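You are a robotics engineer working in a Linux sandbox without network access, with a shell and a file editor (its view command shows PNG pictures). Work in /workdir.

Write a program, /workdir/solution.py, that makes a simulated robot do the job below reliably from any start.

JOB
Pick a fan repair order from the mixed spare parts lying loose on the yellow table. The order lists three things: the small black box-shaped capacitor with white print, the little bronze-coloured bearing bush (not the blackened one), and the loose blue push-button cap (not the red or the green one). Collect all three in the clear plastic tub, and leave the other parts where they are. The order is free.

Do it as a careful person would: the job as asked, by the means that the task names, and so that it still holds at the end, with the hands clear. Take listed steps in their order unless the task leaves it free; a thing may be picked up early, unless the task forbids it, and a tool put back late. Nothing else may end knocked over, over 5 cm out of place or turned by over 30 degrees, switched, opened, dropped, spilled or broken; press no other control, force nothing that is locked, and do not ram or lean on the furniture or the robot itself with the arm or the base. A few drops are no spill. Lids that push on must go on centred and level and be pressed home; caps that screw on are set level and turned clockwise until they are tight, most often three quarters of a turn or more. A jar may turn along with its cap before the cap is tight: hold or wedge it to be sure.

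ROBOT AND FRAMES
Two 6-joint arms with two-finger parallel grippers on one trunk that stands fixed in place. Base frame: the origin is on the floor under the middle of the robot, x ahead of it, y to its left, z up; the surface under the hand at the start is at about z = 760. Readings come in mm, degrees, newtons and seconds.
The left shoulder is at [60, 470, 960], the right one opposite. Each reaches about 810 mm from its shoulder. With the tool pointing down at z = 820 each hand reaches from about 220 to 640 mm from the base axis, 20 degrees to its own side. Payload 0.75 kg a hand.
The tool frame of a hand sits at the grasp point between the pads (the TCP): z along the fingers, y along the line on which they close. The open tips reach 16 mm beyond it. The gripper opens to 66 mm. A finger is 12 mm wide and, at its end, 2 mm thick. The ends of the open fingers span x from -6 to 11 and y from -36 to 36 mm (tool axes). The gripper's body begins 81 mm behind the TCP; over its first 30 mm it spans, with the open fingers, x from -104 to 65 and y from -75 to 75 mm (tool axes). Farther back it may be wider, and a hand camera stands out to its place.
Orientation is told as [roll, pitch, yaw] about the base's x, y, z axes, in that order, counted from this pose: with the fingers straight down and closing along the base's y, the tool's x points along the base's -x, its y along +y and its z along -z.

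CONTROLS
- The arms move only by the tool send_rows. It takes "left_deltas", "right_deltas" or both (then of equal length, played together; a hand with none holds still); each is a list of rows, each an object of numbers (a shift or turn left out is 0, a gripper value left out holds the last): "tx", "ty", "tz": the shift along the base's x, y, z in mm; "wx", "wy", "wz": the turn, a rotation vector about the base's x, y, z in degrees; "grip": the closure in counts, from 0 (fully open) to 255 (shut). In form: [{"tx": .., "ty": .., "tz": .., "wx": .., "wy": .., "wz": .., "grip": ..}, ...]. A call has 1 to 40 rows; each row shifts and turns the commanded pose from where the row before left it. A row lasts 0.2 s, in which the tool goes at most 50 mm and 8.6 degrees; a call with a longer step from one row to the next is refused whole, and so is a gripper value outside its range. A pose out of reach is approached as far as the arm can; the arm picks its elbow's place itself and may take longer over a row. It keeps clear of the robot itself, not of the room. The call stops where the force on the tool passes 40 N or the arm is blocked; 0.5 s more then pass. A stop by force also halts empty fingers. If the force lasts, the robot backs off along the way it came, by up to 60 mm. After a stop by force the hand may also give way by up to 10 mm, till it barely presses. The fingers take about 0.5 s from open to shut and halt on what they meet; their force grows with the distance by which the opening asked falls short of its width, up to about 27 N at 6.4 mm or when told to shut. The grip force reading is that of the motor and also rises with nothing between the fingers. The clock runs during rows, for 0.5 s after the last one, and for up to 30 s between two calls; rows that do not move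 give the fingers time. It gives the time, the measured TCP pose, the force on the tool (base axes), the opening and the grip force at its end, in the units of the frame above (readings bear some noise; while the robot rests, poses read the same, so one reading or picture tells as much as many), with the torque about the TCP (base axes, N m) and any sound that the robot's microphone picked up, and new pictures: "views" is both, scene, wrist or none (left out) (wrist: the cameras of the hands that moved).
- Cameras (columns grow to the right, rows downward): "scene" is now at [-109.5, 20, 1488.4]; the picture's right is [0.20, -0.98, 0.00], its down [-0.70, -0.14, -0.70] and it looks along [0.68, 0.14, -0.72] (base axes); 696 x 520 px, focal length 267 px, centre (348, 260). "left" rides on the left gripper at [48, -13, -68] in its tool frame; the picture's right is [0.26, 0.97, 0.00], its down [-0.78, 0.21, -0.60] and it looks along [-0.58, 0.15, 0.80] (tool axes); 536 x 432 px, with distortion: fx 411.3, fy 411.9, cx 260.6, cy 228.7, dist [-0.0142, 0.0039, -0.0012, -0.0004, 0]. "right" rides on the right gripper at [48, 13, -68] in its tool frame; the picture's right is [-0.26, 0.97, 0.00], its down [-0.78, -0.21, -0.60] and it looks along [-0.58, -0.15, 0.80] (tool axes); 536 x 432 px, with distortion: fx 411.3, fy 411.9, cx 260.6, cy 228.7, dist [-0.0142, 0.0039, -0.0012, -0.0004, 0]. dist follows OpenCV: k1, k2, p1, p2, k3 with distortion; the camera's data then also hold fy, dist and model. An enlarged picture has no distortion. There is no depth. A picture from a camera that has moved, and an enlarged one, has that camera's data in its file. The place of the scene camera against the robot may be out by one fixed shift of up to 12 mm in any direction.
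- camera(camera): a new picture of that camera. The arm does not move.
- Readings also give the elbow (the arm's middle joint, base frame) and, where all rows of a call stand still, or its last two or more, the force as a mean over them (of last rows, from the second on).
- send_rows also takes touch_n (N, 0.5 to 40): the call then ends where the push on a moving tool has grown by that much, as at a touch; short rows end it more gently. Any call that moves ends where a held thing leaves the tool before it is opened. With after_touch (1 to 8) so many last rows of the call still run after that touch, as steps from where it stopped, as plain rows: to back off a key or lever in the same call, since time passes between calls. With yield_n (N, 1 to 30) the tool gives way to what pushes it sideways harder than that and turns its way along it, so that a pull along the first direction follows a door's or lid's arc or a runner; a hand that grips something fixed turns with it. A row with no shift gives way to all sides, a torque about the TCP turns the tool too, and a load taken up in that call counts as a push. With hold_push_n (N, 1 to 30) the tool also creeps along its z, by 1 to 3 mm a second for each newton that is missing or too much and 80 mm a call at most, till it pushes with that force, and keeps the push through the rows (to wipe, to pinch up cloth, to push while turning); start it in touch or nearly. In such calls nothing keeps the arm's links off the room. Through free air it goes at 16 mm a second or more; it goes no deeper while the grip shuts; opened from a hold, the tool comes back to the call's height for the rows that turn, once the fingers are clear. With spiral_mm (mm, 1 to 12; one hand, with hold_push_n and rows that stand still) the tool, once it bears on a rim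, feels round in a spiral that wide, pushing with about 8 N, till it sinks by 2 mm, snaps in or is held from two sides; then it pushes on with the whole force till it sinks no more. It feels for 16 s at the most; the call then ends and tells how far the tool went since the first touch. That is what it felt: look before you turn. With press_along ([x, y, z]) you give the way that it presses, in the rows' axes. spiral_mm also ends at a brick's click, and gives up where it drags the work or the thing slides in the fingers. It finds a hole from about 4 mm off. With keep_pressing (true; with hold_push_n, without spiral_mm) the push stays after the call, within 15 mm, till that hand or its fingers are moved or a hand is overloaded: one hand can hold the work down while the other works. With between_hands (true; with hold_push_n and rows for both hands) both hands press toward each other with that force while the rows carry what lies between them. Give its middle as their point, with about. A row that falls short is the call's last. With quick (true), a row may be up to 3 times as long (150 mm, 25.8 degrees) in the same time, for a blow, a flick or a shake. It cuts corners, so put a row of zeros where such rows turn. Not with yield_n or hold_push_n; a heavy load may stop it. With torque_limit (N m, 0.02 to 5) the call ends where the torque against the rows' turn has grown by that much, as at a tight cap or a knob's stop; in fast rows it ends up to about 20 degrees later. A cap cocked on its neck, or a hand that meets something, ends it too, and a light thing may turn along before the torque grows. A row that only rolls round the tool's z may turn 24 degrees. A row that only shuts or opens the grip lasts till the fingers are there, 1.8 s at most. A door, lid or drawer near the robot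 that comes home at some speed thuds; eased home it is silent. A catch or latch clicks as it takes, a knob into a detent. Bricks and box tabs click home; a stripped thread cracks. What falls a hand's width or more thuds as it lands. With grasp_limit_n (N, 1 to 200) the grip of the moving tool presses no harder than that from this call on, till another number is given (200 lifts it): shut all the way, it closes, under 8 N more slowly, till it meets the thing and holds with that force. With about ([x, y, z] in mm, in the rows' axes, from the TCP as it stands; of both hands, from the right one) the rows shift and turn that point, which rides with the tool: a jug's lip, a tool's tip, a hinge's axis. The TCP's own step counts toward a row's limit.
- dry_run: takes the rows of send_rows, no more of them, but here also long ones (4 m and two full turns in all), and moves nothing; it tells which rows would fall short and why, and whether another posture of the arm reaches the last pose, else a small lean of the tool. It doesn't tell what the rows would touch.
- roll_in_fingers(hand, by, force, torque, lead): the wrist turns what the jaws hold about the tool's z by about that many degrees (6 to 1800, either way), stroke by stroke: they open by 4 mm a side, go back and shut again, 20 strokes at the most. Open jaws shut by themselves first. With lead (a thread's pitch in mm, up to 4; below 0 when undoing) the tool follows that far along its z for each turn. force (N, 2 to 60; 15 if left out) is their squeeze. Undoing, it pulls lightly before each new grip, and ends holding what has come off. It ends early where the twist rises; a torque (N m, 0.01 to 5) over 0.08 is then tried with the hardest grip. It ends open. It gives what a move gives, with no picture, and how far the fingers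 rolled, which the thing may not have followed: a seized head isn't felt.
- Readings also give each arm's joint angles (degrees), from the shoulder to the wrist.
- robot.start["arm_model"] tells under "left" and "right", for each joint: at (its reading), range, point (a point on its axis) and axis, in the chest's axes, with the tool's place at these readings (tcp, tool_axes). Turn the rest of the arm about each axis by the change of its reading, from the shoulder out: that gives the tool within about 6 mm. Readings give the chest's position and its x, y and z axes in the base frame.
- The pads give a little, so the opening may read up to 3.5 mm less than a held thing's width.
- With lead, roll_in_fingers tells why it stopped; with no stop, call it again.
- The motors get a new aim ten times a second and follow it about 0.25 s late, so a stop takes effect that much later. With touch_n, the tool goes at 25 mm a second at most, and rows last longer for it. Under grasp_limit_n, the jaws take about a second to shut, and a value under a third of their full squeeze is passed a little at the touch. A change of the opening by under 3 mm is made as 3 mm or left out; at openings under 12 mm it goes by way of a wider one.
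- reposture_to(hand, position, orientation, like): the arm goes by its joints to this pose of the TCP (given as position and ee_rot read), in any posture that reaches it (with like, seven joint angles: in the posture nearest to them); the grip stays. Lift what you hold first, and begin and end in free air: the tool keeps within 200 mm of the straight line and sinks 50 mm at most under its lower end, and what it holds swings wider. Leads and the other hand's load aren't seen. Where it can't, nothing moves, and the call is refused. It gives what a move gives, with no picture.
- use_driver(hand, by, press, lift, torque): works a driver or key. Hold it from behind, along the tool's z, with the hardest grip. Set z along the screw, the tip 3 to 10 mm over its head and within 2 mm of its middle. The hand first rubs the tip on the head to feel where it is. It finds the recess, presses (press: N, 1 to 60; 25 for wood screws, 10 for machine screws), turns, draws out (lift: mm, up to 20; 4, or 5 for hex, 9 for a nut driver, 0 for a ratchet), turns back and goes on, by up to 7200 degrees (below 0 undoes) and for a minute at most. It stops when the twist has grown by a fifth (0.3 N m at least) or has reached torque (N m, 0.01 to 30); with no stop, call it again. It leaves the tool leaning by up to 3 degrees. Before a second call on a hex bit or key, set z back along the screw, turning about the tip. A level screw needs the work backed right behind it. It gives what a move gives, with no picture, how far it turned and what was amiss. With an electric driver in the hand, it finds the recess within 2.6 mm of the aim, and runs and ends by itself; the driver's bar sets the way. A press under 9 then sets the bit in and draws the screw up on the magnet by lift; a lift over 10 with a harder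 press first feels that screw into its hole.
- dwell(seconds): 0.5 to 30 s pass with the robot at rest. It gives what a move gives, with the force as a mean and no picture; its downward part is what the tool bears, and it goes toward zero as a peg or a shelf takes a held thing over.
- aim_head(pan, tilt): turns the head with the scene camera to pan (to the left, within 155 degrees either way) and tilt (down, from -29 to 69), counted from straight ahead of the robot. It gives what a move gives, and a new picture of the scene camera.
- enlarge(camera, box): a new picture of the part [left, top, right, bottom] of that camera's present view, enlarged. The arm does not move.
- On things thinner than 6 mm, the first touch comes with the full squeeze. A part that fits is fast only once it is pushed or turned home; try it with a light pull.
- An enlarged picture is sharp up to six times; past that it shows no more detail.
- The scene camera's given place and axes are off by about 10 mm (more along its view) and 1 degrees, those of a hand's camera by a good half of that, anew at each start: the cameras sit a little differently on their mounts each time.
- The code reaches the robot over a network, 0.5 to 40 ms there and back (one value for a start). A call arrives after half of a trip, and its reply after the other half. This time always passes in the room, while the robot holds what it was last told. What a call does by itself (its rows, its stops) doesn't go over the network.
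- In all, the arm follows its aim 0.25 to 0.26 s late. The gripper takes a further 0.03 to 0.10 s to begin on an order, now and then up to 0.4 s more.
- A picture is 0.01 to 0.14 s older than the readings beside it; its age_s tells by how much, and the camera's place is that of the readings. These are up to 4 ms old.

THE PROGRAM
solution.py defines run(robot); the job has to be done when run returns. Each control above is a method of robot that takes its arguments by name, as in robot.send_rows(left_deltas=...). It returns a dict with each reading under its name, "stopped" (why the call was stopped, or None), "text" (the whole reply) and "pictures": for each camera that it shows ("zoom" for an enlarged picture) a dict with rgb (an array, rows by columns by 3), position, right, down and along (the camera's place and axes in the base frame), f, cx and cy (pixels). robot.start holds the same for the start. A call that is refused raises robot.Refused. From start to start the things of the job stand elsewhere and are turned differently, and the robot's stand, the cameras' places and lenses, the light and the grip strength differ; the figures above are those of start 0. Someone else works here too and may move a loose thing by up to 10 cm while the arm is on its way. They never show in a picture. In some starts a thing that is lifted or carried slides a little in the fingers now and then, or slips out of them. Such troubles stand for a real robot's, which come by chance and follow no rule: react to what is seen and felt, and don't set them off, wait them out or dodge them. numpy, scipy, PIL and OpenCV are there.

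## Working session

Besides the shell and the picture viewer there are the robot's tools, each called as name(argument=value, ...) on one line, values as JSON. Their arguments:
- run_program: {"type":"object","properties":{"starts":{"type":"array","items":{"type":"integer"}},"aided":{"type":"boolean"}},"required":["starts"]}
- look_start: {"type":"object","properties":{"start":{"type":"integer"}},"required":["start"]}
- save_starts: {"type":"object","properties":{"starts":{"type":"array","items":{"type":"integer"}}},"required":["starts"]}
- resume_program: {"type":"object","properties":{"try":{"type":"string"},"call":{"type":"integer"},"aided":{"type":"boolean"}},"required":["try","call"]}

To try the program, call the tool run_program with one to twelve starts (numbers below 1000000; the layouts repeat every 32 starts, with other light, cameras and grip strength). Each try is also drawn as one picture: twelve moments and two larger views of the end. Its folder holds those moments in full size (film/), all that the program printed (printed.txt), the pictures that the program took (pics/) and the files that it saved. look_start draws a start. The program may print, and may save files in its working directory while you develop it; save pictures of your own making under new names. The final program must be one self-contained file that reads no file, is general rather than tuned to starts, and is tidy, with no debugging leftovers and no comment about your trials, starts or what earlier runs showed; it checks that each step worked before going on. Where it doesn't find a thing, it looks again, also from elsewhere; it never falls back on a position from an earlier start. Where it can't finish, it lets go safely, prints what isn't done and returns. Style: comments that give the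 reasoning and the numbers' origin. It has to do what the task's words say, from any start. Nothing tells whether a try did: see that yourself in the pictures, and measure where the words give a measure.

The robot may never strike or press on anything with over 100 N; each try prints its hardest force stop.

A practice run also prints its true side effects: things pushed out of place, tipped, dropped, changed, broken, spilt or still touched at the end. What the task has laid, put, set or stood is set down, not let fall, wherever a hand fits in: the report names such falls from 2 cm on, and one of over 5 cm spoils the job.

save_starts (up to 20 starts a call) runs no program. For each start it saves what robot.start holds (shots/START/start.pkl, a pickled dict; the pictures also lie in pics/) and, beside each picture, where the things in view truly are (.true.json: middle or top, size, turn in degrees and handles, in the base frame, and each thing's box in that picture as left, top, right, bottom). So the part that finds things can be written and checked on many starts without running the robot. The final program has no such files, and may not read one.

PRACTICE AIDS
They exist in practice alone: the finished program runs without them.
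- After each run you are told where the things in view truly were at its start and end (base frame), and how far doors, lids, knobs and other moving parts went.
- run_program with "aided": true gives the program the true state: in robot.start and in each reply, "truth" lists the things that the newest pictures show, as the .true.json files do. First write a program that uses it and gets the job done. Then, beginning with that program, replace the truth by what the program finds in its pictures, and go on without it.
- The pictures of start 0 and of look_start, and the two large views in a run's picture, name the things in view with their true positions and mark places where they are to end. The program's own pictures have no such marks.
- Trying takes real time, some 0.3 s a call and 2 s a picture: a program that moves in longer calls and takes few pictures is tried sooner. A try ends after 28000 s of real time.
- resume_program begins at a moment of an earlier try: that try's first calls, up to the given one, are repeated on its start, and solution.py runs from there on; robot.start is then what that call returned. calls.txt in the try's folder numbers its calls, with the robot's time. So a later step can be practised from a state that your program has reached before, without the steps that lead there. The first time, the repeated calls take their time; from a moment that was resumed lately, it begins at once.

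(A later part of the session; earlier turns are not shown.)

```bash
cd /workdir; mkdir -p tmp; python3 -c "
import json,pickle
for s in range(20,32):
    t=json.load(open(f'shots/{s}/pics/000_scene.true.json'))
    st=pickle.load(open(f'shots/{s}/start.pkl','rb'))
    print('---',s, st['left_position'],st['right_position'],st['head pan, tilt'],st['pictures']['scene']['f'],st['pictures']['left']['f'])
    print('   ','; '.join(f\"{th['name'][:9]} {th['centre'][:2]} {th['yaw']}\" for th in t['things'] if 'size' in th))
"
python3 -c "
import pickle, numpy as np
from PIL import Image
ims=[pickle.load(open(f'shots/{s}/start.pkl','rb'))['pictures']['scene']['rgb'] for s in (1,3,4,9,12,18)]
Image.fromarray(np.vstack([np.hstack(ims[:2]),np.hstack(ims[2:4]),np.hstack(ims[4:])])).save('tmp/m.png')
"
```

```text
--- 20 [288.8, 32.3, 1056.6] [395.0, -405.0, 1090.1] [-11.1, 47.4] 341.8 411.3
    run capac [310.0, -459.0] 30.0; parts tub [474.0, -173.0] -117.0; bronze be [353.0, 121.0] -66.0; spare key [329.0, 35.0] 152.0; blackened [325.0, 80.0] -90.0; spinner k [440.0, -450.0] -90.0; spare key [445.0, -340.0] -90.0; guard nut [480.0, 100.0] -90.0; spare key [305.0, -220.0] -90.0
--- 21 [319.5, 153.4, 1026.6] [337.4, -105.7, 985.8] [-9.4, 50.6] 359.1 411.3
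    run capac [395.0, -153.0] -49.0; parts tub [498.0, 45.0] 10.0; bronze be [344.0, 158.0] 27.0; spare key [364.0, 62.0] -56.0; spare key [305.0, -20.0] -90.0; spare key [445.0, -140.0] -90.0; spinner k [440.0, -250.0] -90.0; blackened [325.0, 280.0] -90.0; guard nut [480.0, 300.0] -90.0
--- 22 [350.5, 49.3, 984.3] [335.3, -250.4, 1098.2] [-1.4, 53.9] 297.8 411.3
    run capac [378.0, -339.0] -91.0; parts tub [417.0, -109.0] -165.0; bronze be [354.0, 190.0] 22.0; spare key [254.0, -127.0] -12.0; guard nut [430.0, 150.0] -90.0; spare key [255.0, -170.0] -90.0; spare key [395.0, -290.0] -90.0; spinner k [390.0, -400.0] -90.0
--- 23 [317.6, 157.9, 1037.9] [338.6, -104.5, 1045.7] [-17.3, 51.5] 325.3 411.3
    run capac [403.0, -113.0] 99.0; parts tub [519.0, 49.0] 97.0; bronze be [399.0, 119.0] -104.0; spare key [351.0, 138.0] 167.0; spare key [355.0, -20.0] -90.0; blackened [375.0, 280.0] -90.0; spare key [495.0, -140.0] -90.0; spinner k [490.0, -250.0] -90.0; guard nut [530.0, 300.0] -90.0
--- 24 [353.2, 25.7, 983.2] [337.0, -247.5, 1080.2] [-7.2, 45.6] 271.4 411.3
    run capac [321.0, -320.0] -76.0; parts tub [406.0, -92.0] -178.0; bronze be [363.0, 115.0] 162.0; spare key [317.0, -39.0] 109.0; guard nut [430.0, 150.0] -90.0; spare key [255.0, -170.0] -90.0; spare key [395.0, -290.0] -90.0; spinner k [390.0, -400.0] -90.0
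--- 25 [289.4, -12.8, 983.1] [317.7, -271.8, 1078.1] [-8.8, 46.6] 358.7 411.3
    run capac [375.0, -337.0] -74.0; parts tub [467.0, -69.0] 16.0; bronze be [262.0, 51.0] -134.0; spare key [378.0, -186.0] 26.0; blackened [325.0, 80.0] -90.0; spare key [305.0, -220.0] -90.0; guard nut [480.0, 100.0] -90.0; spare key [445.0, -340.0] -90.0; spinner k [440.0, -450.0] -90.0
--- 26 [354.0, 8.2, 983.3] [379.6, -407.5, 1010.3] [-8.1, 44.5] 294.9 411.3
    run capac [372.0, -357.0] 93.0; parts tub [479.0, -47.0] 1.0; spare key [260.0, -109.0] -134.0; blackened [325.0, 80.0] -90.0; spinner k [440.0, -450.0] -90.0; spare key [445.0, -340.0] -90.0; guard nut [480.0, 100.0] -90.0; spare key [305.0, -220.0] -90.0
--- 27 [354.1, 1.4, 983.2] [375.7, -340.6, 1086.5] [-10.5, 51.1] 278.5 411.3
    run capac [359.0, -424.0] -94.0; parts tub [475.0, -75.0] -150.0; bronze be [364.0, 104.0] 133.0; blackened [325.0, 80.0] -90.0; guard nut [480.0, 100.0] -90.0; spare key [445.0, -340.0] -90.0; spinner k [440.0, -450.0] -90.0
--- 28 [306.1, 177.6, 1078.1] [278.8, -79.5, 1069.0] [6.0, 42.3] 324.7 411.3
    run capac [406.0, -47.0] -141.0; parts tub [523.0, -59.0] -2.0; bronze be [469.0, 142.0] 9.0; spare key [466.0, 92.0] -110.0; spare key [355.0, -70.0] -90.0; blackened [375.0, 230.0] -90.0; spare key [495.0, -190.0] -90.0; guard nut [530.0, 250.0] -90.0; spinner k [490.0, -300.0] -90.0
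--- 29 [349.5, 58.4, 1016.3] [318.5, -154.9, 1056.9] [-20.9, 49.5] 348.8 411.3
    run capac [277.0, -198.0] 58.0; parts tub [485.0, -71.0] 84.0; bronze be [263.0, 124.0] 126.0; spare key [313.0, -53.0] -179.0; blackened [325.0, 180.0] -90.0; spare key [305.0, -120.0] -90.0; guard nut [480.0, 200.0] -90.0; spare key [445.0, -240.0] -90.0; spinner k [440.0, -350.0] -90.0
--- 30 [268.0, 111.5, 1073.9] [263.5, -121.4, 1081.5] [14.9, 54.4] 350.7 411.3
    run capac [434.0, -139.0] -56.0; parts tub [570.0, 30.0] 45.0; bronze be [447.0, 115.0] -160.0; spare key [406.0, 52.0] -157.0; spare key [405.0, -20.0] -90.0; blackened [425.0, 280.0] -90.0; spare key [545.0, -140.0] -90.0; spinner k [540.0, -250.0] -90.0
--- 31 [313.3, 165.7, 1056.5] [324.3, -142.8, 1029.0] [-16.6, 64.0] 298.7 411.3
    run capac [461.0, -169.0] -94.0; parts tub [465.0, -17.0] 4.0; bronze be [418.0, 120.0] 168.0; spare key [303.0, 72.0] 35.0; spare key [305.0, -120.0] -90.0; blackened [325.0, 180.0] -90.0; spare key [445.0, -240.0] -90.0; guard nut [480.0, 200.0] -90.0; spinner k [440.0, -350.0] -90.0
```

View /workdir/tmp/m.png

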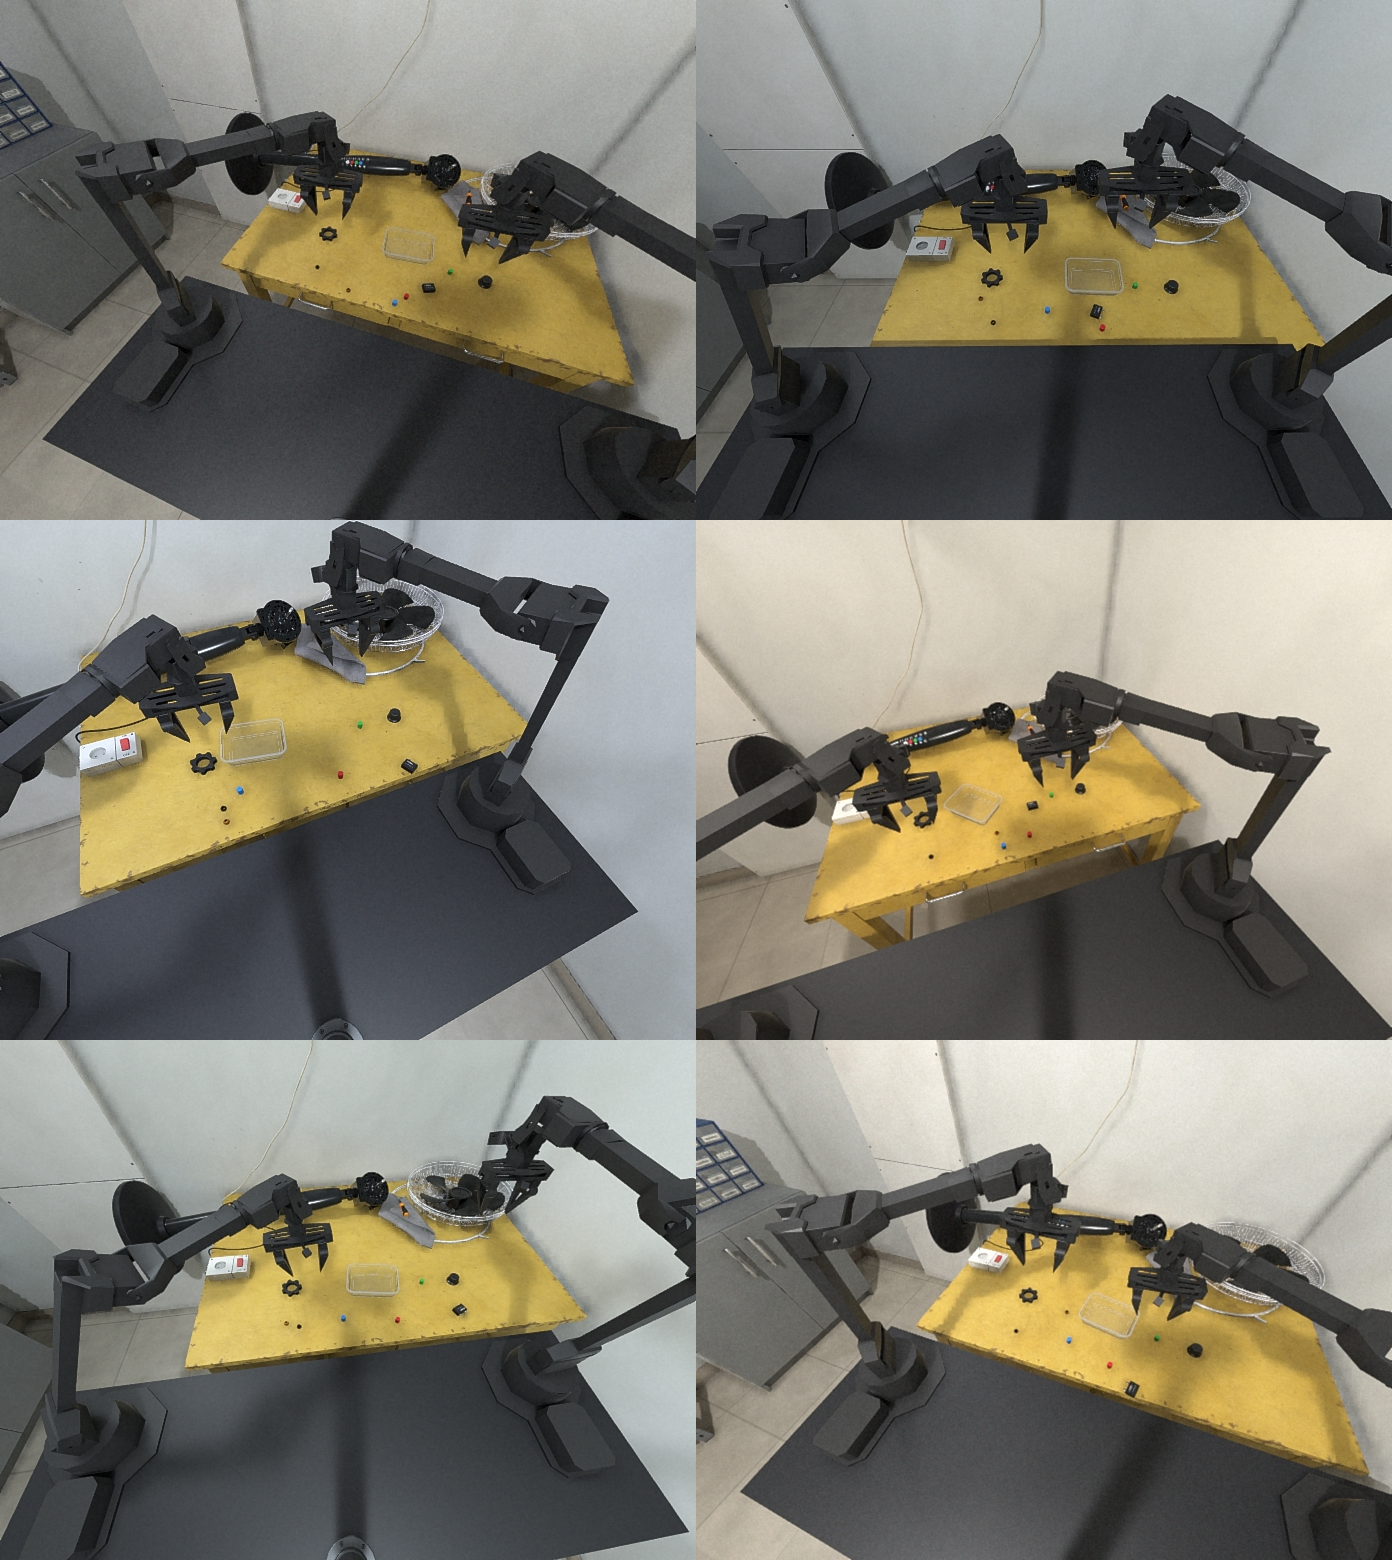

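```bash
cd /workdir; python3 -c "
import pickle, numpy as np
from PIL import Image
ims=[]
for s in (1,3,4,9,12,28):
    p=pickle.load(open(f'shots/{s}/start.pkl','rb'))['pictures']
    ims+= [p['left']['rgb'],p['right']['rgb']]
Image.fromarray(np.vstack([np.hstack(ims[i:i+4]) for i in (0,4,8)])).save('tmp/m.png')
"
```

```text
(no output)
```

View /workdir/tmp/m.png

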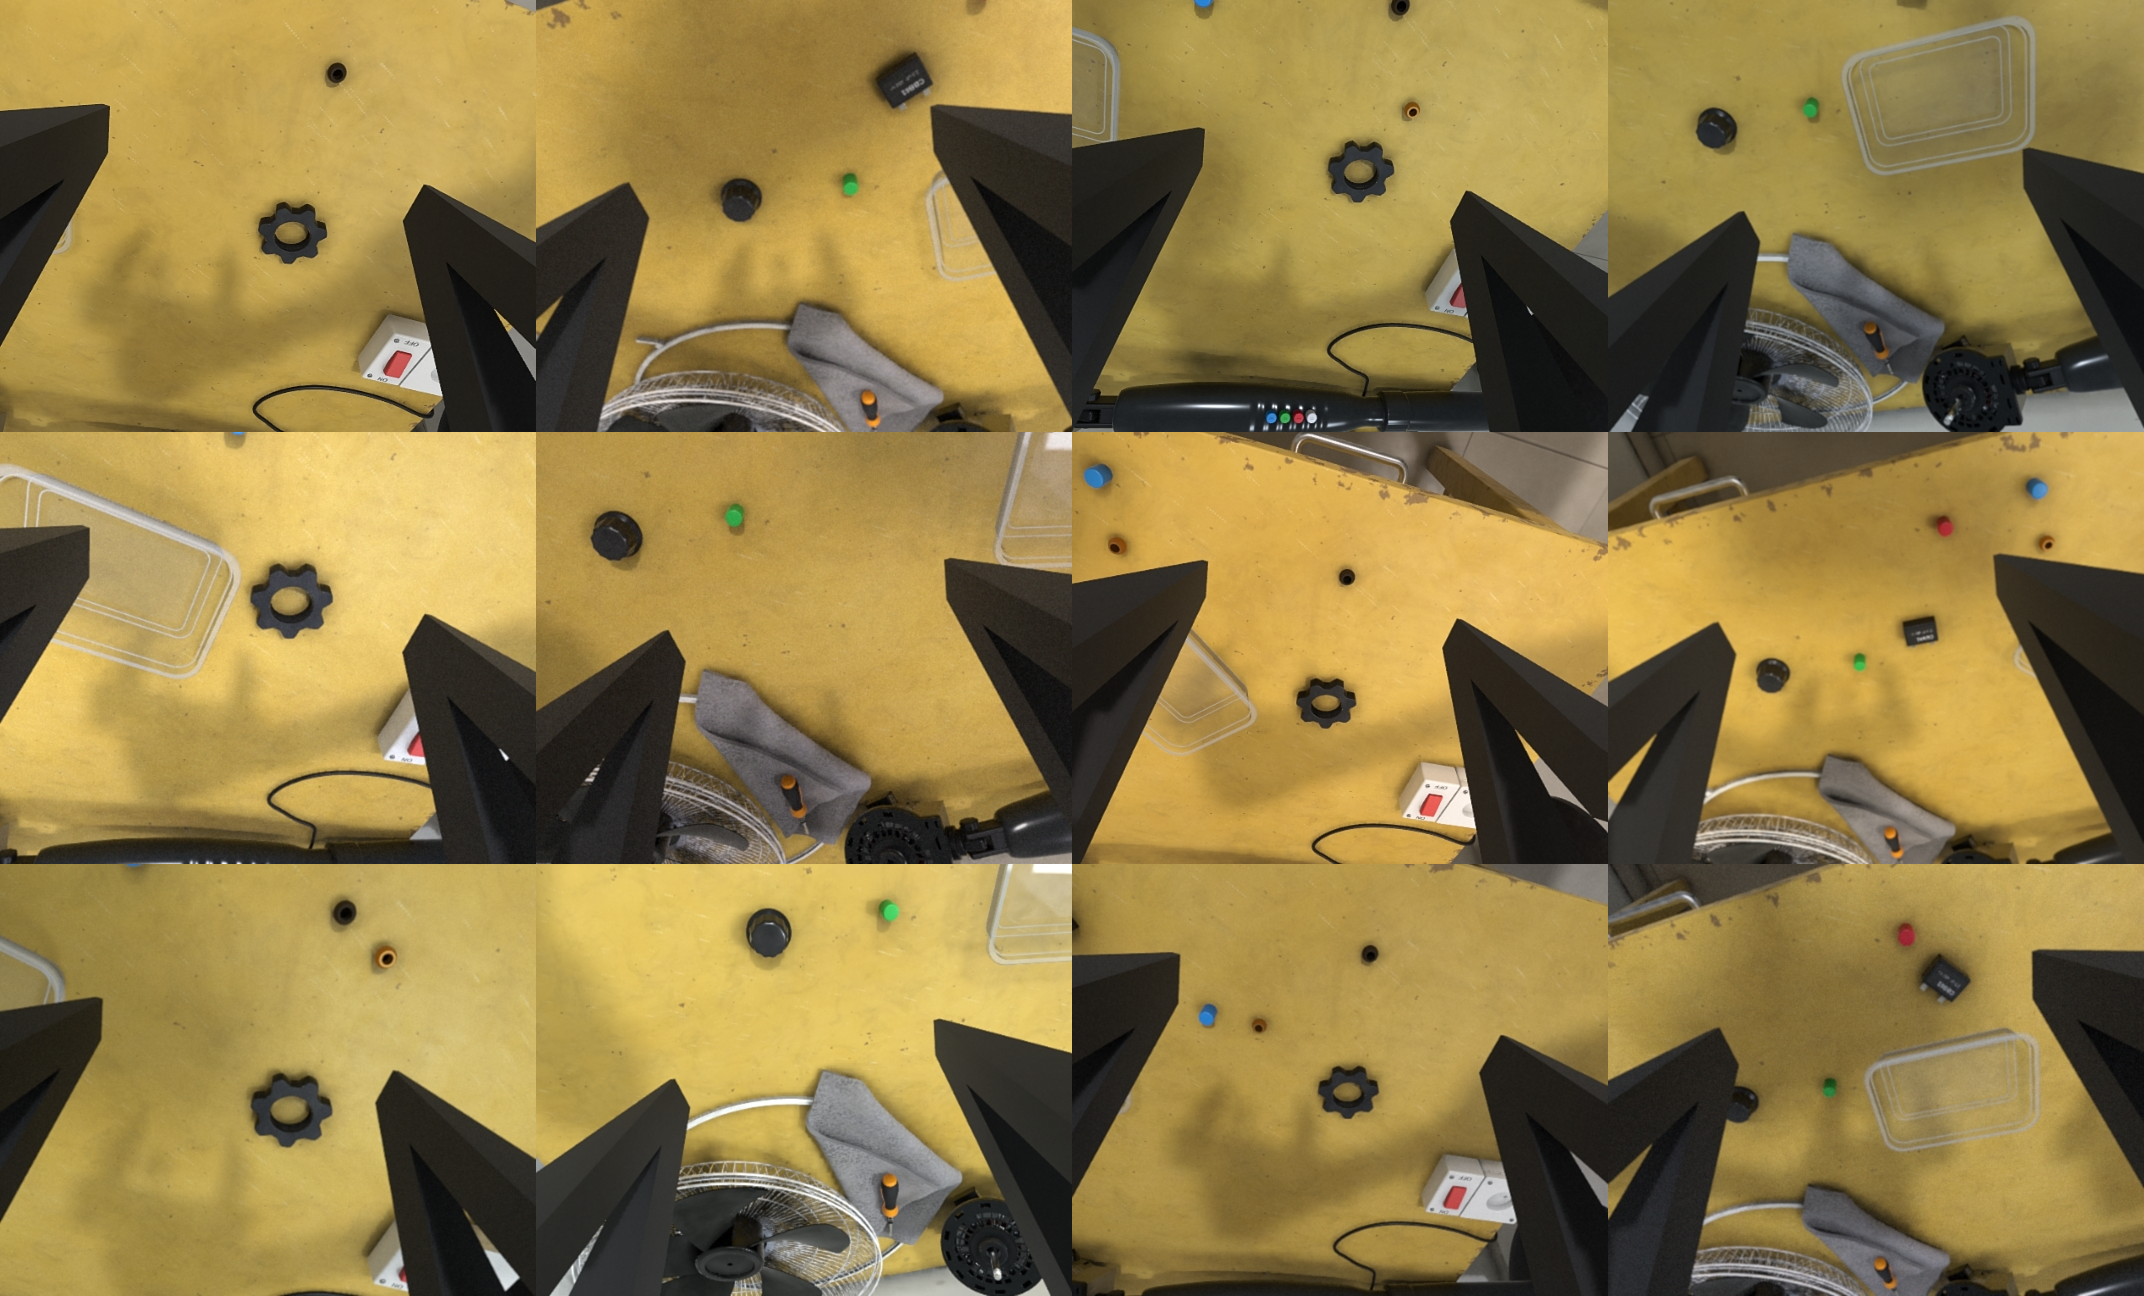

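```bash
cd /workdir; cat > solution.py <<'EOF'
import pickle, numpy as np
from scipy.spatial.transform import Rotation as Rot
LOG=[]
def run(robot):
    st={'r':robot.start}
    def rec(tag,r):
        LOG.append((tag,r))
        if 'left_position' in r: st['r']=r
        r=st['r']
        print(tag,r['time_s'],r['stopped'],'L',r['left_position'],r['left_ee_rot'],r['left_wrist_force'],r['left_width'],r['left_grip_force'],'R',r['right_position'],r['right_ee_rot'],r['right_wrist_force'],r['right_width'])
        return r
    rec('start',robot.start)
    T={}
    for t in robot.start['truth']['things'] if isinstance(robot.start['truth'],dict) else robot.start['truth']:
        T.setdefault(t['name'],t)
    def mv(h,d,tag,grip=None,w=(0,0,0),**k):
        d=np.array(d,float); w=np.array(w,float); n=int(max(1,np.ceil(np.linalg.norm(d)/25),np.ceil(np.linalg.norm(w)/6)))
        row=dict(tx=d[0]/n,ty=d[1]/n,tz=d[2]/n,wx=w[0]/n,wy=w[1]/n,wz=w[2]/n)
        if grip is not None: row['grip']=grip
        return rec(tag,robot.send_rows(**{h+'_deltas':[row]*n},**k))
    r=robot.aim_head(pan=0,tilt=52); rec('head',r); print(r['text'])
    r=robot.enlarge(camera='scene',box=[232,173,464,346]); LOG.append(('zoom',r)); print(r['text']); print(r.keys())
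    for g in (0,64,128,160,192,255,128):
        mv('left',(0,0,0),f'grip{g}',grip=g)
        r=robot.camera(camera='left'); LOG.append((f'gpic{g}',r))
    print(r['text'], r.keys())
    b=np.array(T['bronze bearing bush']['centre'])
    p=np.array(st['r']['left_position'])
    mv('left',(b[0]-p[0],b[1]-p[1],920-p[2]),'over',views='wrist')
    mv('left',(0,0,0),'still')
    mv('left',(0,0,-40),'880',views='wrist')
    mv('left',(0,0,-30),'850',views='wrist')
    r=mv('left',(0,0,-30),'820',views='wrist')
    print(r['text'])
    mv('left',(-45,0,0),'side',views='wrist')
    for i in range(6): mv('left',(1,0,0),'x+1')
    for i in range(6): mv('left',(-1,0,0),'x-1')
    mv('left',(0,0,-20),'800',views='wrist')
    for i in range(14): mv('left',(0,0,-3),'down3',views='wrist' if i%2 else 'none')
    for i in range(8): mv('left',(0,0,3),'up3')
    mv('left',(0,0,30),'up')
    r=mv('left',(0,0,-55),'touch',touch_n=4,views='wrist'); print(r['text'])
    mv('left',(0,0,0),'still')
    mv('left',(0,0,100),'up')
    p=np.array(st['r']['right_position'])
    b=np.array(T['run capacitor']['centre'])
    mv('right',(b[0]-p[0],b[1]-p[1],900-p[2]),'over',views='wrist')
    mv('right',(0,0,-50),'850',views='wrist')
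    mv('right',(0,0,-30),'820',views='both')
    pickle.dump(LOG,open('log.pkl','wb'))
EOF
```

```text
(no output)
```

run_program(starts=[0], aided=true)

```text
start 0: the program ran to its end; ended at 48 s after 64 calls; force stops 0; side effects: none; picture: runs/003_start0/film.png
truly, at the start (base frame, mm): run capacitor middle [439.0, -142.0, 767.0], turned 152.0 degrees; parts tub middle [460.0, 12.0, 780.0], turned 90.0 degrees; bronze bearing bush middle [341.0, 104.0, 765.0], turned -48.0 degrees; spare key cap middle [276.0, -24.0, 769.0], turned -92.0 degrees; spare key cap middle [305.0, -120.0, 769.0], turned -90.0 degrees; blackened worn bush middle [325.0, 180.0, 765.0], turned -90.0 degrees; spare key cap middle [445.0, -240.0, 769.0], turned -90.0 degrees; guard nut middle [480.0, 200.0, 766.0], turned -90.0 degrees; spinner knob middle [440.0, -350.0, 773.0], turned -90.0 degrees; left table drawer middle [440.0, 165.0, 658.0], slid to 0.0 (shut 0.0, open 340.0); socket switch middle [595.0, 372.0, 794.0], turned to -12.0 degrees (shut -12.0, open 12.0); right table drawer middle [440.0, -380.0, 658.0], slid to 0.0 (shut 0.0, open 340.0)
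truly, at the end (base frame, mm): run capacitor middle [439.0, -142.0, 767.0], turned 152.0 degrees; parts tub middle [460.0, 12.0, 780.0], turned 90.0 degrees; bronze bearing bush middle [341.0, 104.0, 765.0], turned -48.0 degrees; spare key cap middle [276.0, -24.0, 769.0], turned -92.0 degrees; spare key cap middle [445.0, -240.0, 769.0], turned -90.0 degrees; blackened worn bush middle [325.0, 180.0, 765.0], turned -90.0 degrees; spare key cap middle [305.0, -120.0, 769.0], turned -90.0 degrees; spinner knob middle [440.0, -350.0, 773.0], turned -90.0 degrees; guard nut middle [480.0, 200.0, 766.0], turned -90.0 degrees; left table drawer middle [440.0, 165.0, 658.0], slid to 0.0 (shut 0.0, open 340.0); right table drawer middle [440.0, -380.0, 658.0], slid to 0.0 (shut 0.0, open 340.0); microfibre towel middle [793.0, -277.0, 773.0], its own corners [[826.0, -292.0, 763.0], [602.0, -329.0, 764.0], [824.0, -208.0, 790.0], [979.0, -246.0, 774.0]], 56% lying open; socket switch middle [595.0, 372.0, 794.0], turned to -12.0 degrees (shut -12.0, open 12.0); screwdriver middle [860.0, -278.0, 784.0], turned -92.0 degrees; tilt knob middle [868.0, -54.0, 831.0], turned to -0.0 degrees (shut -180.0, open 90.0); motor cover middle [886.0, -156.0, 859.0], turned -173.0 degrees
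truly, parts that move: left table drawer slides from 0 (shut) to 340 (open) mm: 0 at the start, 0 to 0 on the way, 0 at the end; socket switch turns from -12 (shut) to 12 (open) degrees: -12 at the start, -12 to -12 on the way, -12 at the end; right table drawer slides from 0 (shut) to 340 (open) mm: 0 at the start, 0 to 0 on the way, 0 at the end; tilt knob turns from -180 (shut) to 90 (open) degrees: -0 at the start, -0 to -0 on the way, -0 at the end
2] [0.5, 0.3, 0.1] [2.4, -1.6, -3.9] 33.0 0.3 R [324.7, -141.6, 1017.5] [-0.3, 0.4, 0.0] [1.0, 0.3, -0.6] 66.0
up3 38.4 None L [294.8, 108.5, 775.6] [0.8, 0.5, 0.1] [4.7, -6.6, -6.1] 33.0 0.0 R [324.7, -141.6, 1017.5] [-0.3, 0.4, 0.0] [1.4, 0.7, 0.4] 66.0
up3 39.1 None L [293.7, 109.8, 775.7] [1.2, 0.8, 0.1] [5.9, -7.5, -6.3] 33.0 0.0 R [324.7, -141.6, 1017.6] [-0.3, 0.4, 0.0] [0.3, 0.3, 0.0] 66.0
up 40.1 None L [291.8, 111.8, 799.9] [2.1, 1.4, 0.0] [0.0, 1.7, -9.5] 33.0 0.0 R [324.7, -141.5, 1017.6] [-0.3, 0.4, 0.0] [0.2, 0.7, 0.1] 66.0
touch 41.7 stopped in row 2 (left hand): the force on the tool changed by as much as was asked; the commanded pose now lies on the row's line, as far along as the tool got L [294.9, 107.3, 798.2] [0.7, 0.5, 0.0] [-3.3, 4.3, -2.3] 33.0 0.0 R [324.7, -141.5, 1017.6] [-0.3, 0.4, 0.0] [0.1, 0.9, -0.3] 66.0
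time_s: 41.7
left_position: [294.9, 107.3, 798.2]
left_ee_rot: [0.7, 0.5, 0.0]
left_wrist_force: [-3.3, 4.3, -2.3]
left_torque: [-0.33, -0.18, -0.02]
left_width: 33.0
left_grip_force: 0.0
left_joint angles: [57.0, 30.5, 0.0, 98.9, 0.1, 51.5, 57.0]
left_elbow: [171.0, 299.1, 1188.0]
right_position: [324.7, -141.5, 1017.6]
right_ee_rot: [-0.3, 0.4, 0.0]
right_wrist_force: [0.1, 0.9, -0.3]
right_torque: [-0.05, -0.02, 0.01]
right_width: 66.0
right_grip_force: 0.1
right_joint angles: [51.1, 12.8, 0.0, 81.5, 0.1, 86.3, 51.0]
right_elbow: [138.0, -373.1, 1239.1]
left joints allow a turn about the tool's z of: [230.0, -110.0]
chest position: [0.1, -0.1, 960.0]
chest axes: [[1.0, 0.0, 0.0], [0.0, 1.0, 0.0], [0.0, 0.0, 1.0]]
head pan, tilt: [0.0, 52.0]
stopped in row 2 (left hand): the force on the tool changed by as much as was asked; the commanded pose now lies on the row's line, as far along as the tool got
still 42.5 None L [295.0, 107.2, 798.2] [0.7, 0.5, 0.0] [-1.8, 1.7, -0.8] 33.0 0.1 R [324.7, -141.5, 1017.6] [-0.3, 0.4, 0.0] [0.9, 0.4, -0.3] 66.0
up 43.8 None L [293.1, 108.8, 886.6] [2.0, 1.4, -0.1] [-0.7, 1.0, -8.6] 33.0 0.1 R [324.7, -141.5, 1017.6] [-0.3, 0.4, 0.0] [0.9, 0.8, -0.3] 66.0
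over 45.7 None L [293.1, 108.6, 887.7] [1.9, 1.4, -0.1] [0.4, -0.4, -8.6] 33.0 0.1 R [433.2, -145.1, 901.8] [-0.3, 0.6, 0.1] [-15.1, -12.8, -1.0] 66.0
850 46.6 None L [293.3, 108.4, 888.1] [1.9, 1.4, -0.1] [-0.5, -1.3, -7.9] 33.0 0.1 R [438.6, -141.6, 857.5] [0.3, -0.1, 0.2] [3.1, 3.4, 5.1] 66.0
820 47.6 None L [293.3, 108.3, 888.4] [1.8, 1.3, -0.1] [-0.1, -2.1, -7.1] 33.0 0.1 R [438.2, -142.2, 827.3] [0.3, -0.1, 0.1] [3.3, 3.1, 6.2] 66.0
```

```bash
cd /workdir; ls runs/003_start0 runs/003_start0/pics | head -80; grep -v '^[a-z_ ,]*:' runs/003_start0/printed.txt | cut -d R -f1 | head -90
```

```text
runs/003_start0:
calls.txt
film
film.png
log.pkl
pics
printed.txt
solution.py

runs/003_start0/pics:
000_left.json
000_left.png
000_right.json
000_right.png
000_scene.json
000_scene.png
001_scene.json
001_scene.png
002_zoom.json
002_zoom.png
004_left.json
004_left.png
006_left.json
006_left.png
008_left.json
008_left.png
010_left.json
010_left.png
012_left.json
012_left.png
015_left.json
015_left.png
017_left.json
017_left.png
018_left.json
018_left.png
020_left.json
020_left.png
021_left.json
021_left.png
023_left.json
023_left.png
024_left.json
024_left.png
039_left.json
039_left.png
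041_left.json
041_left.png
043_left.json
043_left.png
045_left.json
045_left.png
048_left.json
048_left.png
050_left.json
050_left.png
052_left.json
052_left.png
055_left.json
055_left.png
066_left.json
066_left.png
070_right.json
070_right.png
071_right.json
071_right.png
072_right.json
072_right.png
072_scene.json
072_scene.png
start 0.0 None L [339.7, 99.8, 1016.6] [0.7, 0.5, -0.1] [-0.7, -1.0, -1.0] 66.0 0.1 
head 1.2 None L [339.5, 100.1, 1016.7] [0.7, 0.5, -0.1] [-3.9, 4.7, -4.3] 66.0 0.1 
3.00 times; it has an f, cx and cy of its own
dict_keys(['stopped', 'text', '3.00 times; it has an f, cx and cy of its own', 'truth', 'pictures'])
grip0 1.9 None L [339.5, 100.1, 1016.7] [0.7, 0.5, -0.1] [-3.0, 5.0, -3.6] 66.0 0.1 
grip64 2.7 None L [339.6, 100.2, 1016.7] [0.8, 0.5, -0.1] [4.1, -4.2, 3.3] 48.9 0.0 
grip128 3.7 None L [339.6, 100.2, 1016.7] [0.8, 0.5, -0.1] [-0.1, 2.3, -0.2] 33.0 0.1 
grip160 4.6 None L [339.7, 100.2, 1016.7] [0.8, 0.4, -0.1] [-1.2, 2.2, -0.6] 25.0 0.1 
grip192 5.4 None L [339.8, 100.2, 1016.8] [0.8, 0.4, -0.1] [-1.3, 2.4, -1.1] 16.1 0.1 
grip255 6.5 None L [339.4, 100.2, 1017.0] [0.9, 0.6, -0.1] [-8.4, 10.9, -6.6] 0.0 20.8 
grip128 7.9 None L [339.4, 100.3, 1017.0] [0.9, 0.5, -0.1] [2.9, -3.9, 2.2] 33.0 0.0 
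taken dict_keys(['stopped', 'text', 'taken', 'truth', 'pictures'])
over 9.3 None L [340.5, 102.6, 929.3] [-0.1, -0.1, -0.1] [1.5, -2.7, 6.1] 33.0 0.0 
still 10.0 None L [340.7, 102.7, 928.0] [-0.2, -0.1, -0.1] [0.5, -3.4, 6.8] 33.0 0.1 
880 10.9 None L [341.8, 102.2, 890.2] [-0.2, -0.1, -0.1] [1.7, -3.3, 5.7] 33.0 0.0 
850 11.8 None L [340.8, 104.1, 859.4] [-0.2, -0.2, -0.1] [1.6, -2.9, 6.3] 33.0 0.1 
820 12.8 None L [341.2, 104.0, 830.1] [-0.2, -0.1, -0.1] [2.6, -2.8, 5.7] 33.0 0.1 
left joints allow a turn about the tool's z of: [220.0, -120.0]
side 13.7 None L [295.2, 108.8, 811.2] [1.7, 1.1, -0.1] [10.2, -15.5, -5.4] 33.0 0.2 
x+1 14.4 None L [293.9, 109.0, 811.1] [1.7, 1.1, -0.1] [9.2, -13.6, -5.6] 33.0 0.0 
x+1 15.2 None L [293.9, 109.0, 811.2] [1.7, 1.1, -0.1] [3.7, -8.5, -6.5] 33.0 0.0 
x+1 15.9 None L [293.9, 109.0, 811.4] [1.7, 1.1, -0.1] [3.6, -7.3, -5.4] 33.0 0.0 
x+1 16.6 None L [295.4, 109.7, 812.0] [1.6, 1.1, -0.1] [-0.3, -0.4, -7.1] 33.0 0.1 
x+1 17.3 None L [295.8, 109.7, 812.2] [1.6, 1.0, -0.1] [-2.5, 1.6, -7.2] 33.0 0.1 
x+1 18.1 None L [297.1, 110.7, 812.1] [1.6, 1.0, -0.1] [-1.6, 2.0, -6.6] 33.0 0.0 
x-1 18.8 None L [297.2, 110.5, 812.3] [1.6, 1.0, -0.1] [-0.8, 1.2, -6.7] 33.0 0.2 
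x-1 19.5 None L [297.3, 110.4, 812.5] [1.5, 1.0, -0.1] [1.0, -1.9, -7.0] 33.0 0.1 
x-1 20.2 None L [296.9, 109.9, 812.7] [1.5, 1.0, -0.1] [6.1, -8.4, -5.6] 33.0 0.0 
x-1 21.0 None L [296.4, 109.6, 812.8] [1.5, 1.0, -0.1] [5.8, -7.3, -3.8] 33.0 0.0 
x-1 21.7 None L [295.0, 108.9, 813.0] [1.5, 1.0, -0.1] [7.9, -9.7, -5.7] 33.0 0.2 
x-1 22.4 None L [294.9, 108.8, 813.0] [1.5, 1.0, -0.1] [7.7, -9.5, -5.0] 33.0 0.0 
800 23.1 None L [296.4, 105.3, 808.7] [-0.2, -0.1, -0.1] [2.9, -2.9, 5.4] 33.0 0.0 
down3 23.9 None L [296.3, 105.6, 804.8] [0.0, 0.0, -0.1] [-0.3, 1.3, 5.5] 33.0 0.0 
down3 24.6 None L [296.2, 105.4, 802.4] [-0.1, -0.1, -0.1] [0.7, -1.1, 5.9] 33.0 0.0 
down3 25.3 None L [296.3, 104.8, 799.8] [-0.1, -0.1, -0.1] [2.0, -1.1, 5.7] 33.0 0.0 
down3 26.1 None L [296.5, 104.9, 796.2] [-0.1, -0.1, -0.1] [0.4, 0.2, 5.7] 33.0 0.1 
down3 26.8 None L [296.4, 104.8, 793.2] [-0.1, -0.1, -0.1] [0.8, 0.6, 5.0] 33.0 0.1 
down3 27.5 None L [296.7, 104.6, 790.6] [-0.1, -0.1, -0.1] [1.5, -1.2, 5.4] 33.0 0.2 
down3 28.2 None L [296.9, 104.2, 788.6] [-0.2, -0.1, -0.1] [1.4, -3.0, 5.9] 33.0 0.0 
down3 29.0 None L [296.5, 104.4, 785.1] [-0.2, -0.2, -0.1] [3.6, -3.1, 4.7] 33.0 0.1 
down3 29.7 None L [296.4, 104.7, 781.5] [-0.1, -0.1, -0.1] [0.7, -0.8, 5.9] 33.0 0.2 
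down3 30.4 None L [296.6, 104.9, 778.7] [-0.2, -0.1, -0.1] [1.2, -2.0, 5.8] 33.0 0.0 
down3 31.2 None L [296.7, 104.6, 775.6] [-0.2, -0.2, -0.1] [1.4, -2.6, 5.1] 33.0 0.1 
down3 31.9 None L [296.7, 104.5, 775.1] [-0.2, -0.2, -0.1] [1.2, -0.1, 12.7] 32.8 0.2 
down3 32.6 None L [296.8, 104.5, 775.1] [-0.2, -0.2, -0.1] [-1.2, 2.4, 19.3] 33.0 0.1 
down3 33.3 None L [296.9, 104.1, 775.1] [-0.4, -0.2, -0.1] [-0.7, -1.1, 22.6] 34.1 2.9 
up3 34.1 None L [296.8, 104.1, 775.1] [-0.4, -0.2, -0.1] [-1.7, 0.9, 19.8] 34.1 3.3 
up3 34.8 None L [296.7, 104.3, 775.1] [-0.3, -0.2, -0.1] [-2.2, 5.0, 11.1] 33.8 1.8 
up3 35.5 None L [296.6, 104.5, 775.1] [-0.3, -0.2, -0.1] [-0.4, 2.2, 5.7] 33.3 0.3 
up3 36.2 None L [296.6, 104.6, 775.1] [-0.2, -0.1, -0.1] [0.6, -0.1, 3.1] 33.0 0.0 
up3 37.0 None L [296.1, 106.0, 775.1] [0.1, 0.1, 0.0] [0.6, 0.4, -0.5] 33.3 1.4 
up3 37.7 None L [295.4, 107.3, 775.2] [0.5, 0.3, 0.1] [2.4, -1.6, -3.9] 33.0 0.3 
up3 38.4 None L [294.8, 108.5, 775.6] [0.8, 0.5, 0.1] [4.7, -6.6, -6.1] 33.0 0.0 
up3 39.1 None L [293.7, 109.8, 775.7] [1.2, 0.8, 0.1] [5.9, -7.5, -6.3] 33.0 0.0 
up 40.1 None L [291.8, 111.8, 799.9] [2.1, 1.4, 0.0] [0.0, 1.7, -9.5] 33.0 0.0 
touch 41.7 stopped in row 2 (left hand): the force on the tool changed by as much as was asked; the commanded pose now lies on the row's line, as far along as the tool got L [294.9, 107.3, 798.2] [0.7, 0.5, 0.0] [-3.3, 4.3, -2.3] 33.0 0.0 
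left joints allow a turn about the tool's z of: [230.0, -110.0]
stopped in row 2 (left hand): the force on the tool changed by as much as was asked; the commanded pose now lies on the row's line, as far along as the tool got
still 42.5 None L [295.0, 107.2, 798.2] [0.7, 0.5, 0.0] [-1.8, 1.7, -0.8] 33.0 0.1 
up 43.8 None L [293.1, 108.8, 886.6] [2.0, 1.4, -0.1] [-0.7, 1.0, -8.6] 33.0 0.1 
over 45.7 None L [293.1, 108.6, 887.7] [1.9, 1.4, -0.1] [0.4, -0.4, -8.6] 33.0 0.1 
850 46.6 None L [293.3, 108.4, 888.1] [1.9, 1.4, -0.1] [-0.5, -1.3, -7.9] 33.0 0.1 
820 47.6 None L [293.3, 108.3, 888.4] [1.8, 1.3, -0.1] [-0.1, -2.1, -7.1] 33.0 0.1 
```

View /workdir/runs/003_start0/film.png

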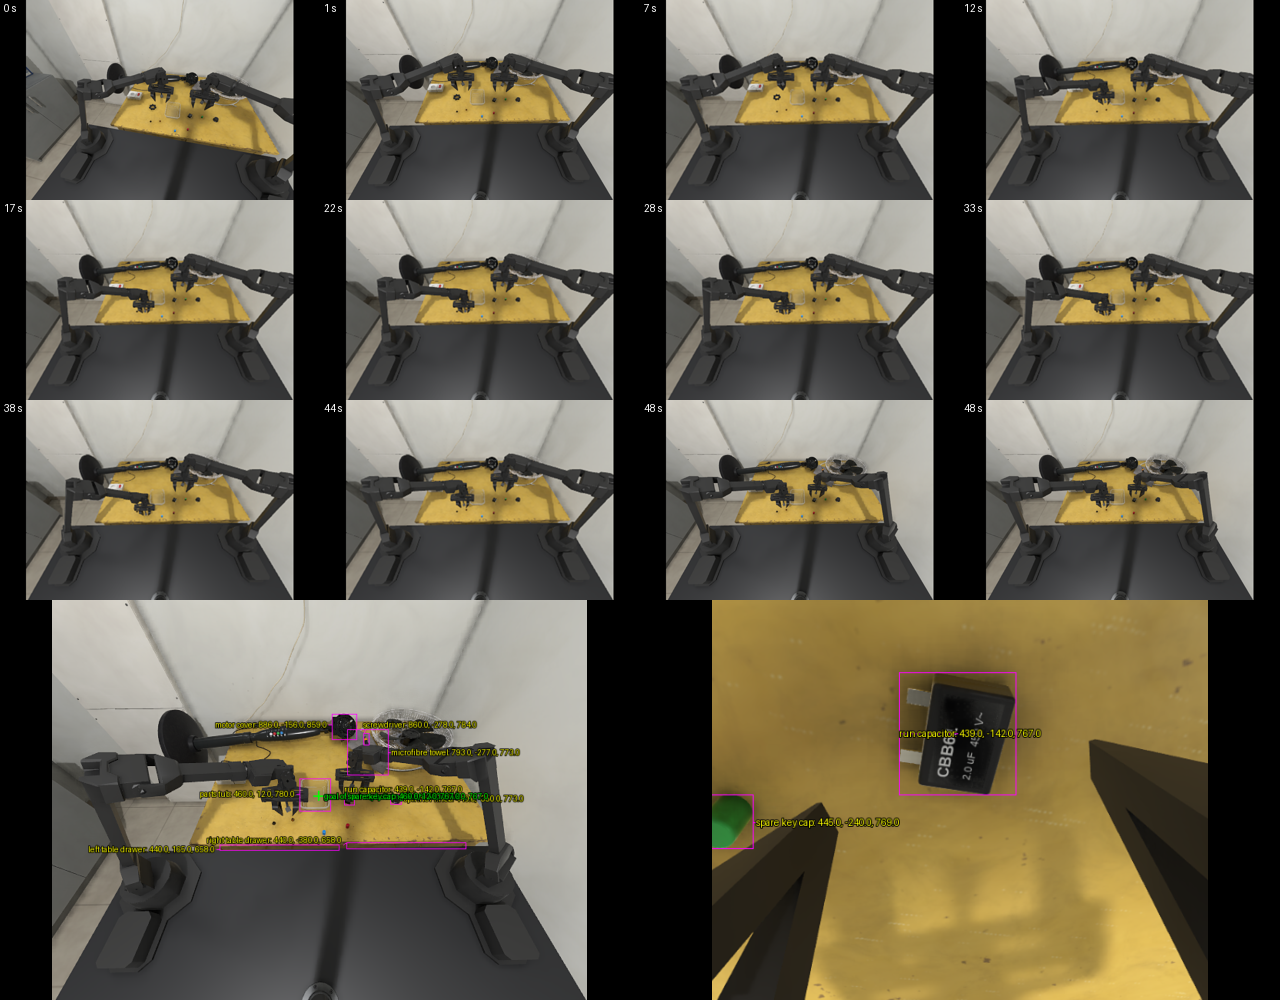

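```bash
cd /workdir; cat > mont.py <<'EOF'
import sys, numpy as np
from PIL import Image, ImageDraw
def mont(ims, cols, out, labels=None, scale=1.0):
    ims=[Image.open(i).convert('RGB') if isinstance(i,str) else Image.fromarray(i) for i in ims]
    if scale!=1: ims=[i.resize((int(i.width*scale),int(i.height*scale)),Image.LANCZOS) for i in ims]
    w=max(i.width for i in ims); h=max(i.height for i in ims)
    rows=(len(ims)+cols-1)//cols
    M=Image.new('RGB',(w*cols,h*rows))
    for k,i in enumerate(ims):
        if labels: ImageDraw.Draw(i).text((3,3),str(labels[k]),fill=(255,0,255))
        M.paste(i,((k%cols)*w,(k//cols)*h))
    M.save(out)
if __name__=='__main__':
    mont(sys.argv[3:],int(sys.argv[1]),'tmp/m.png',[a.split('/')[-1] for a in sys.argv[3:]],float(sys.argv[2]))
EOF
P=runs/003_start0/pics; python3 mont.py 3 1 $P/004_left.png $P/008_left.png $P/015_left.png $P/018_left.png $P/021_left.png $P/023_left.png $P/024_left.png $P/045_left.png $P/050_left.png
```

```text
(no output)
```

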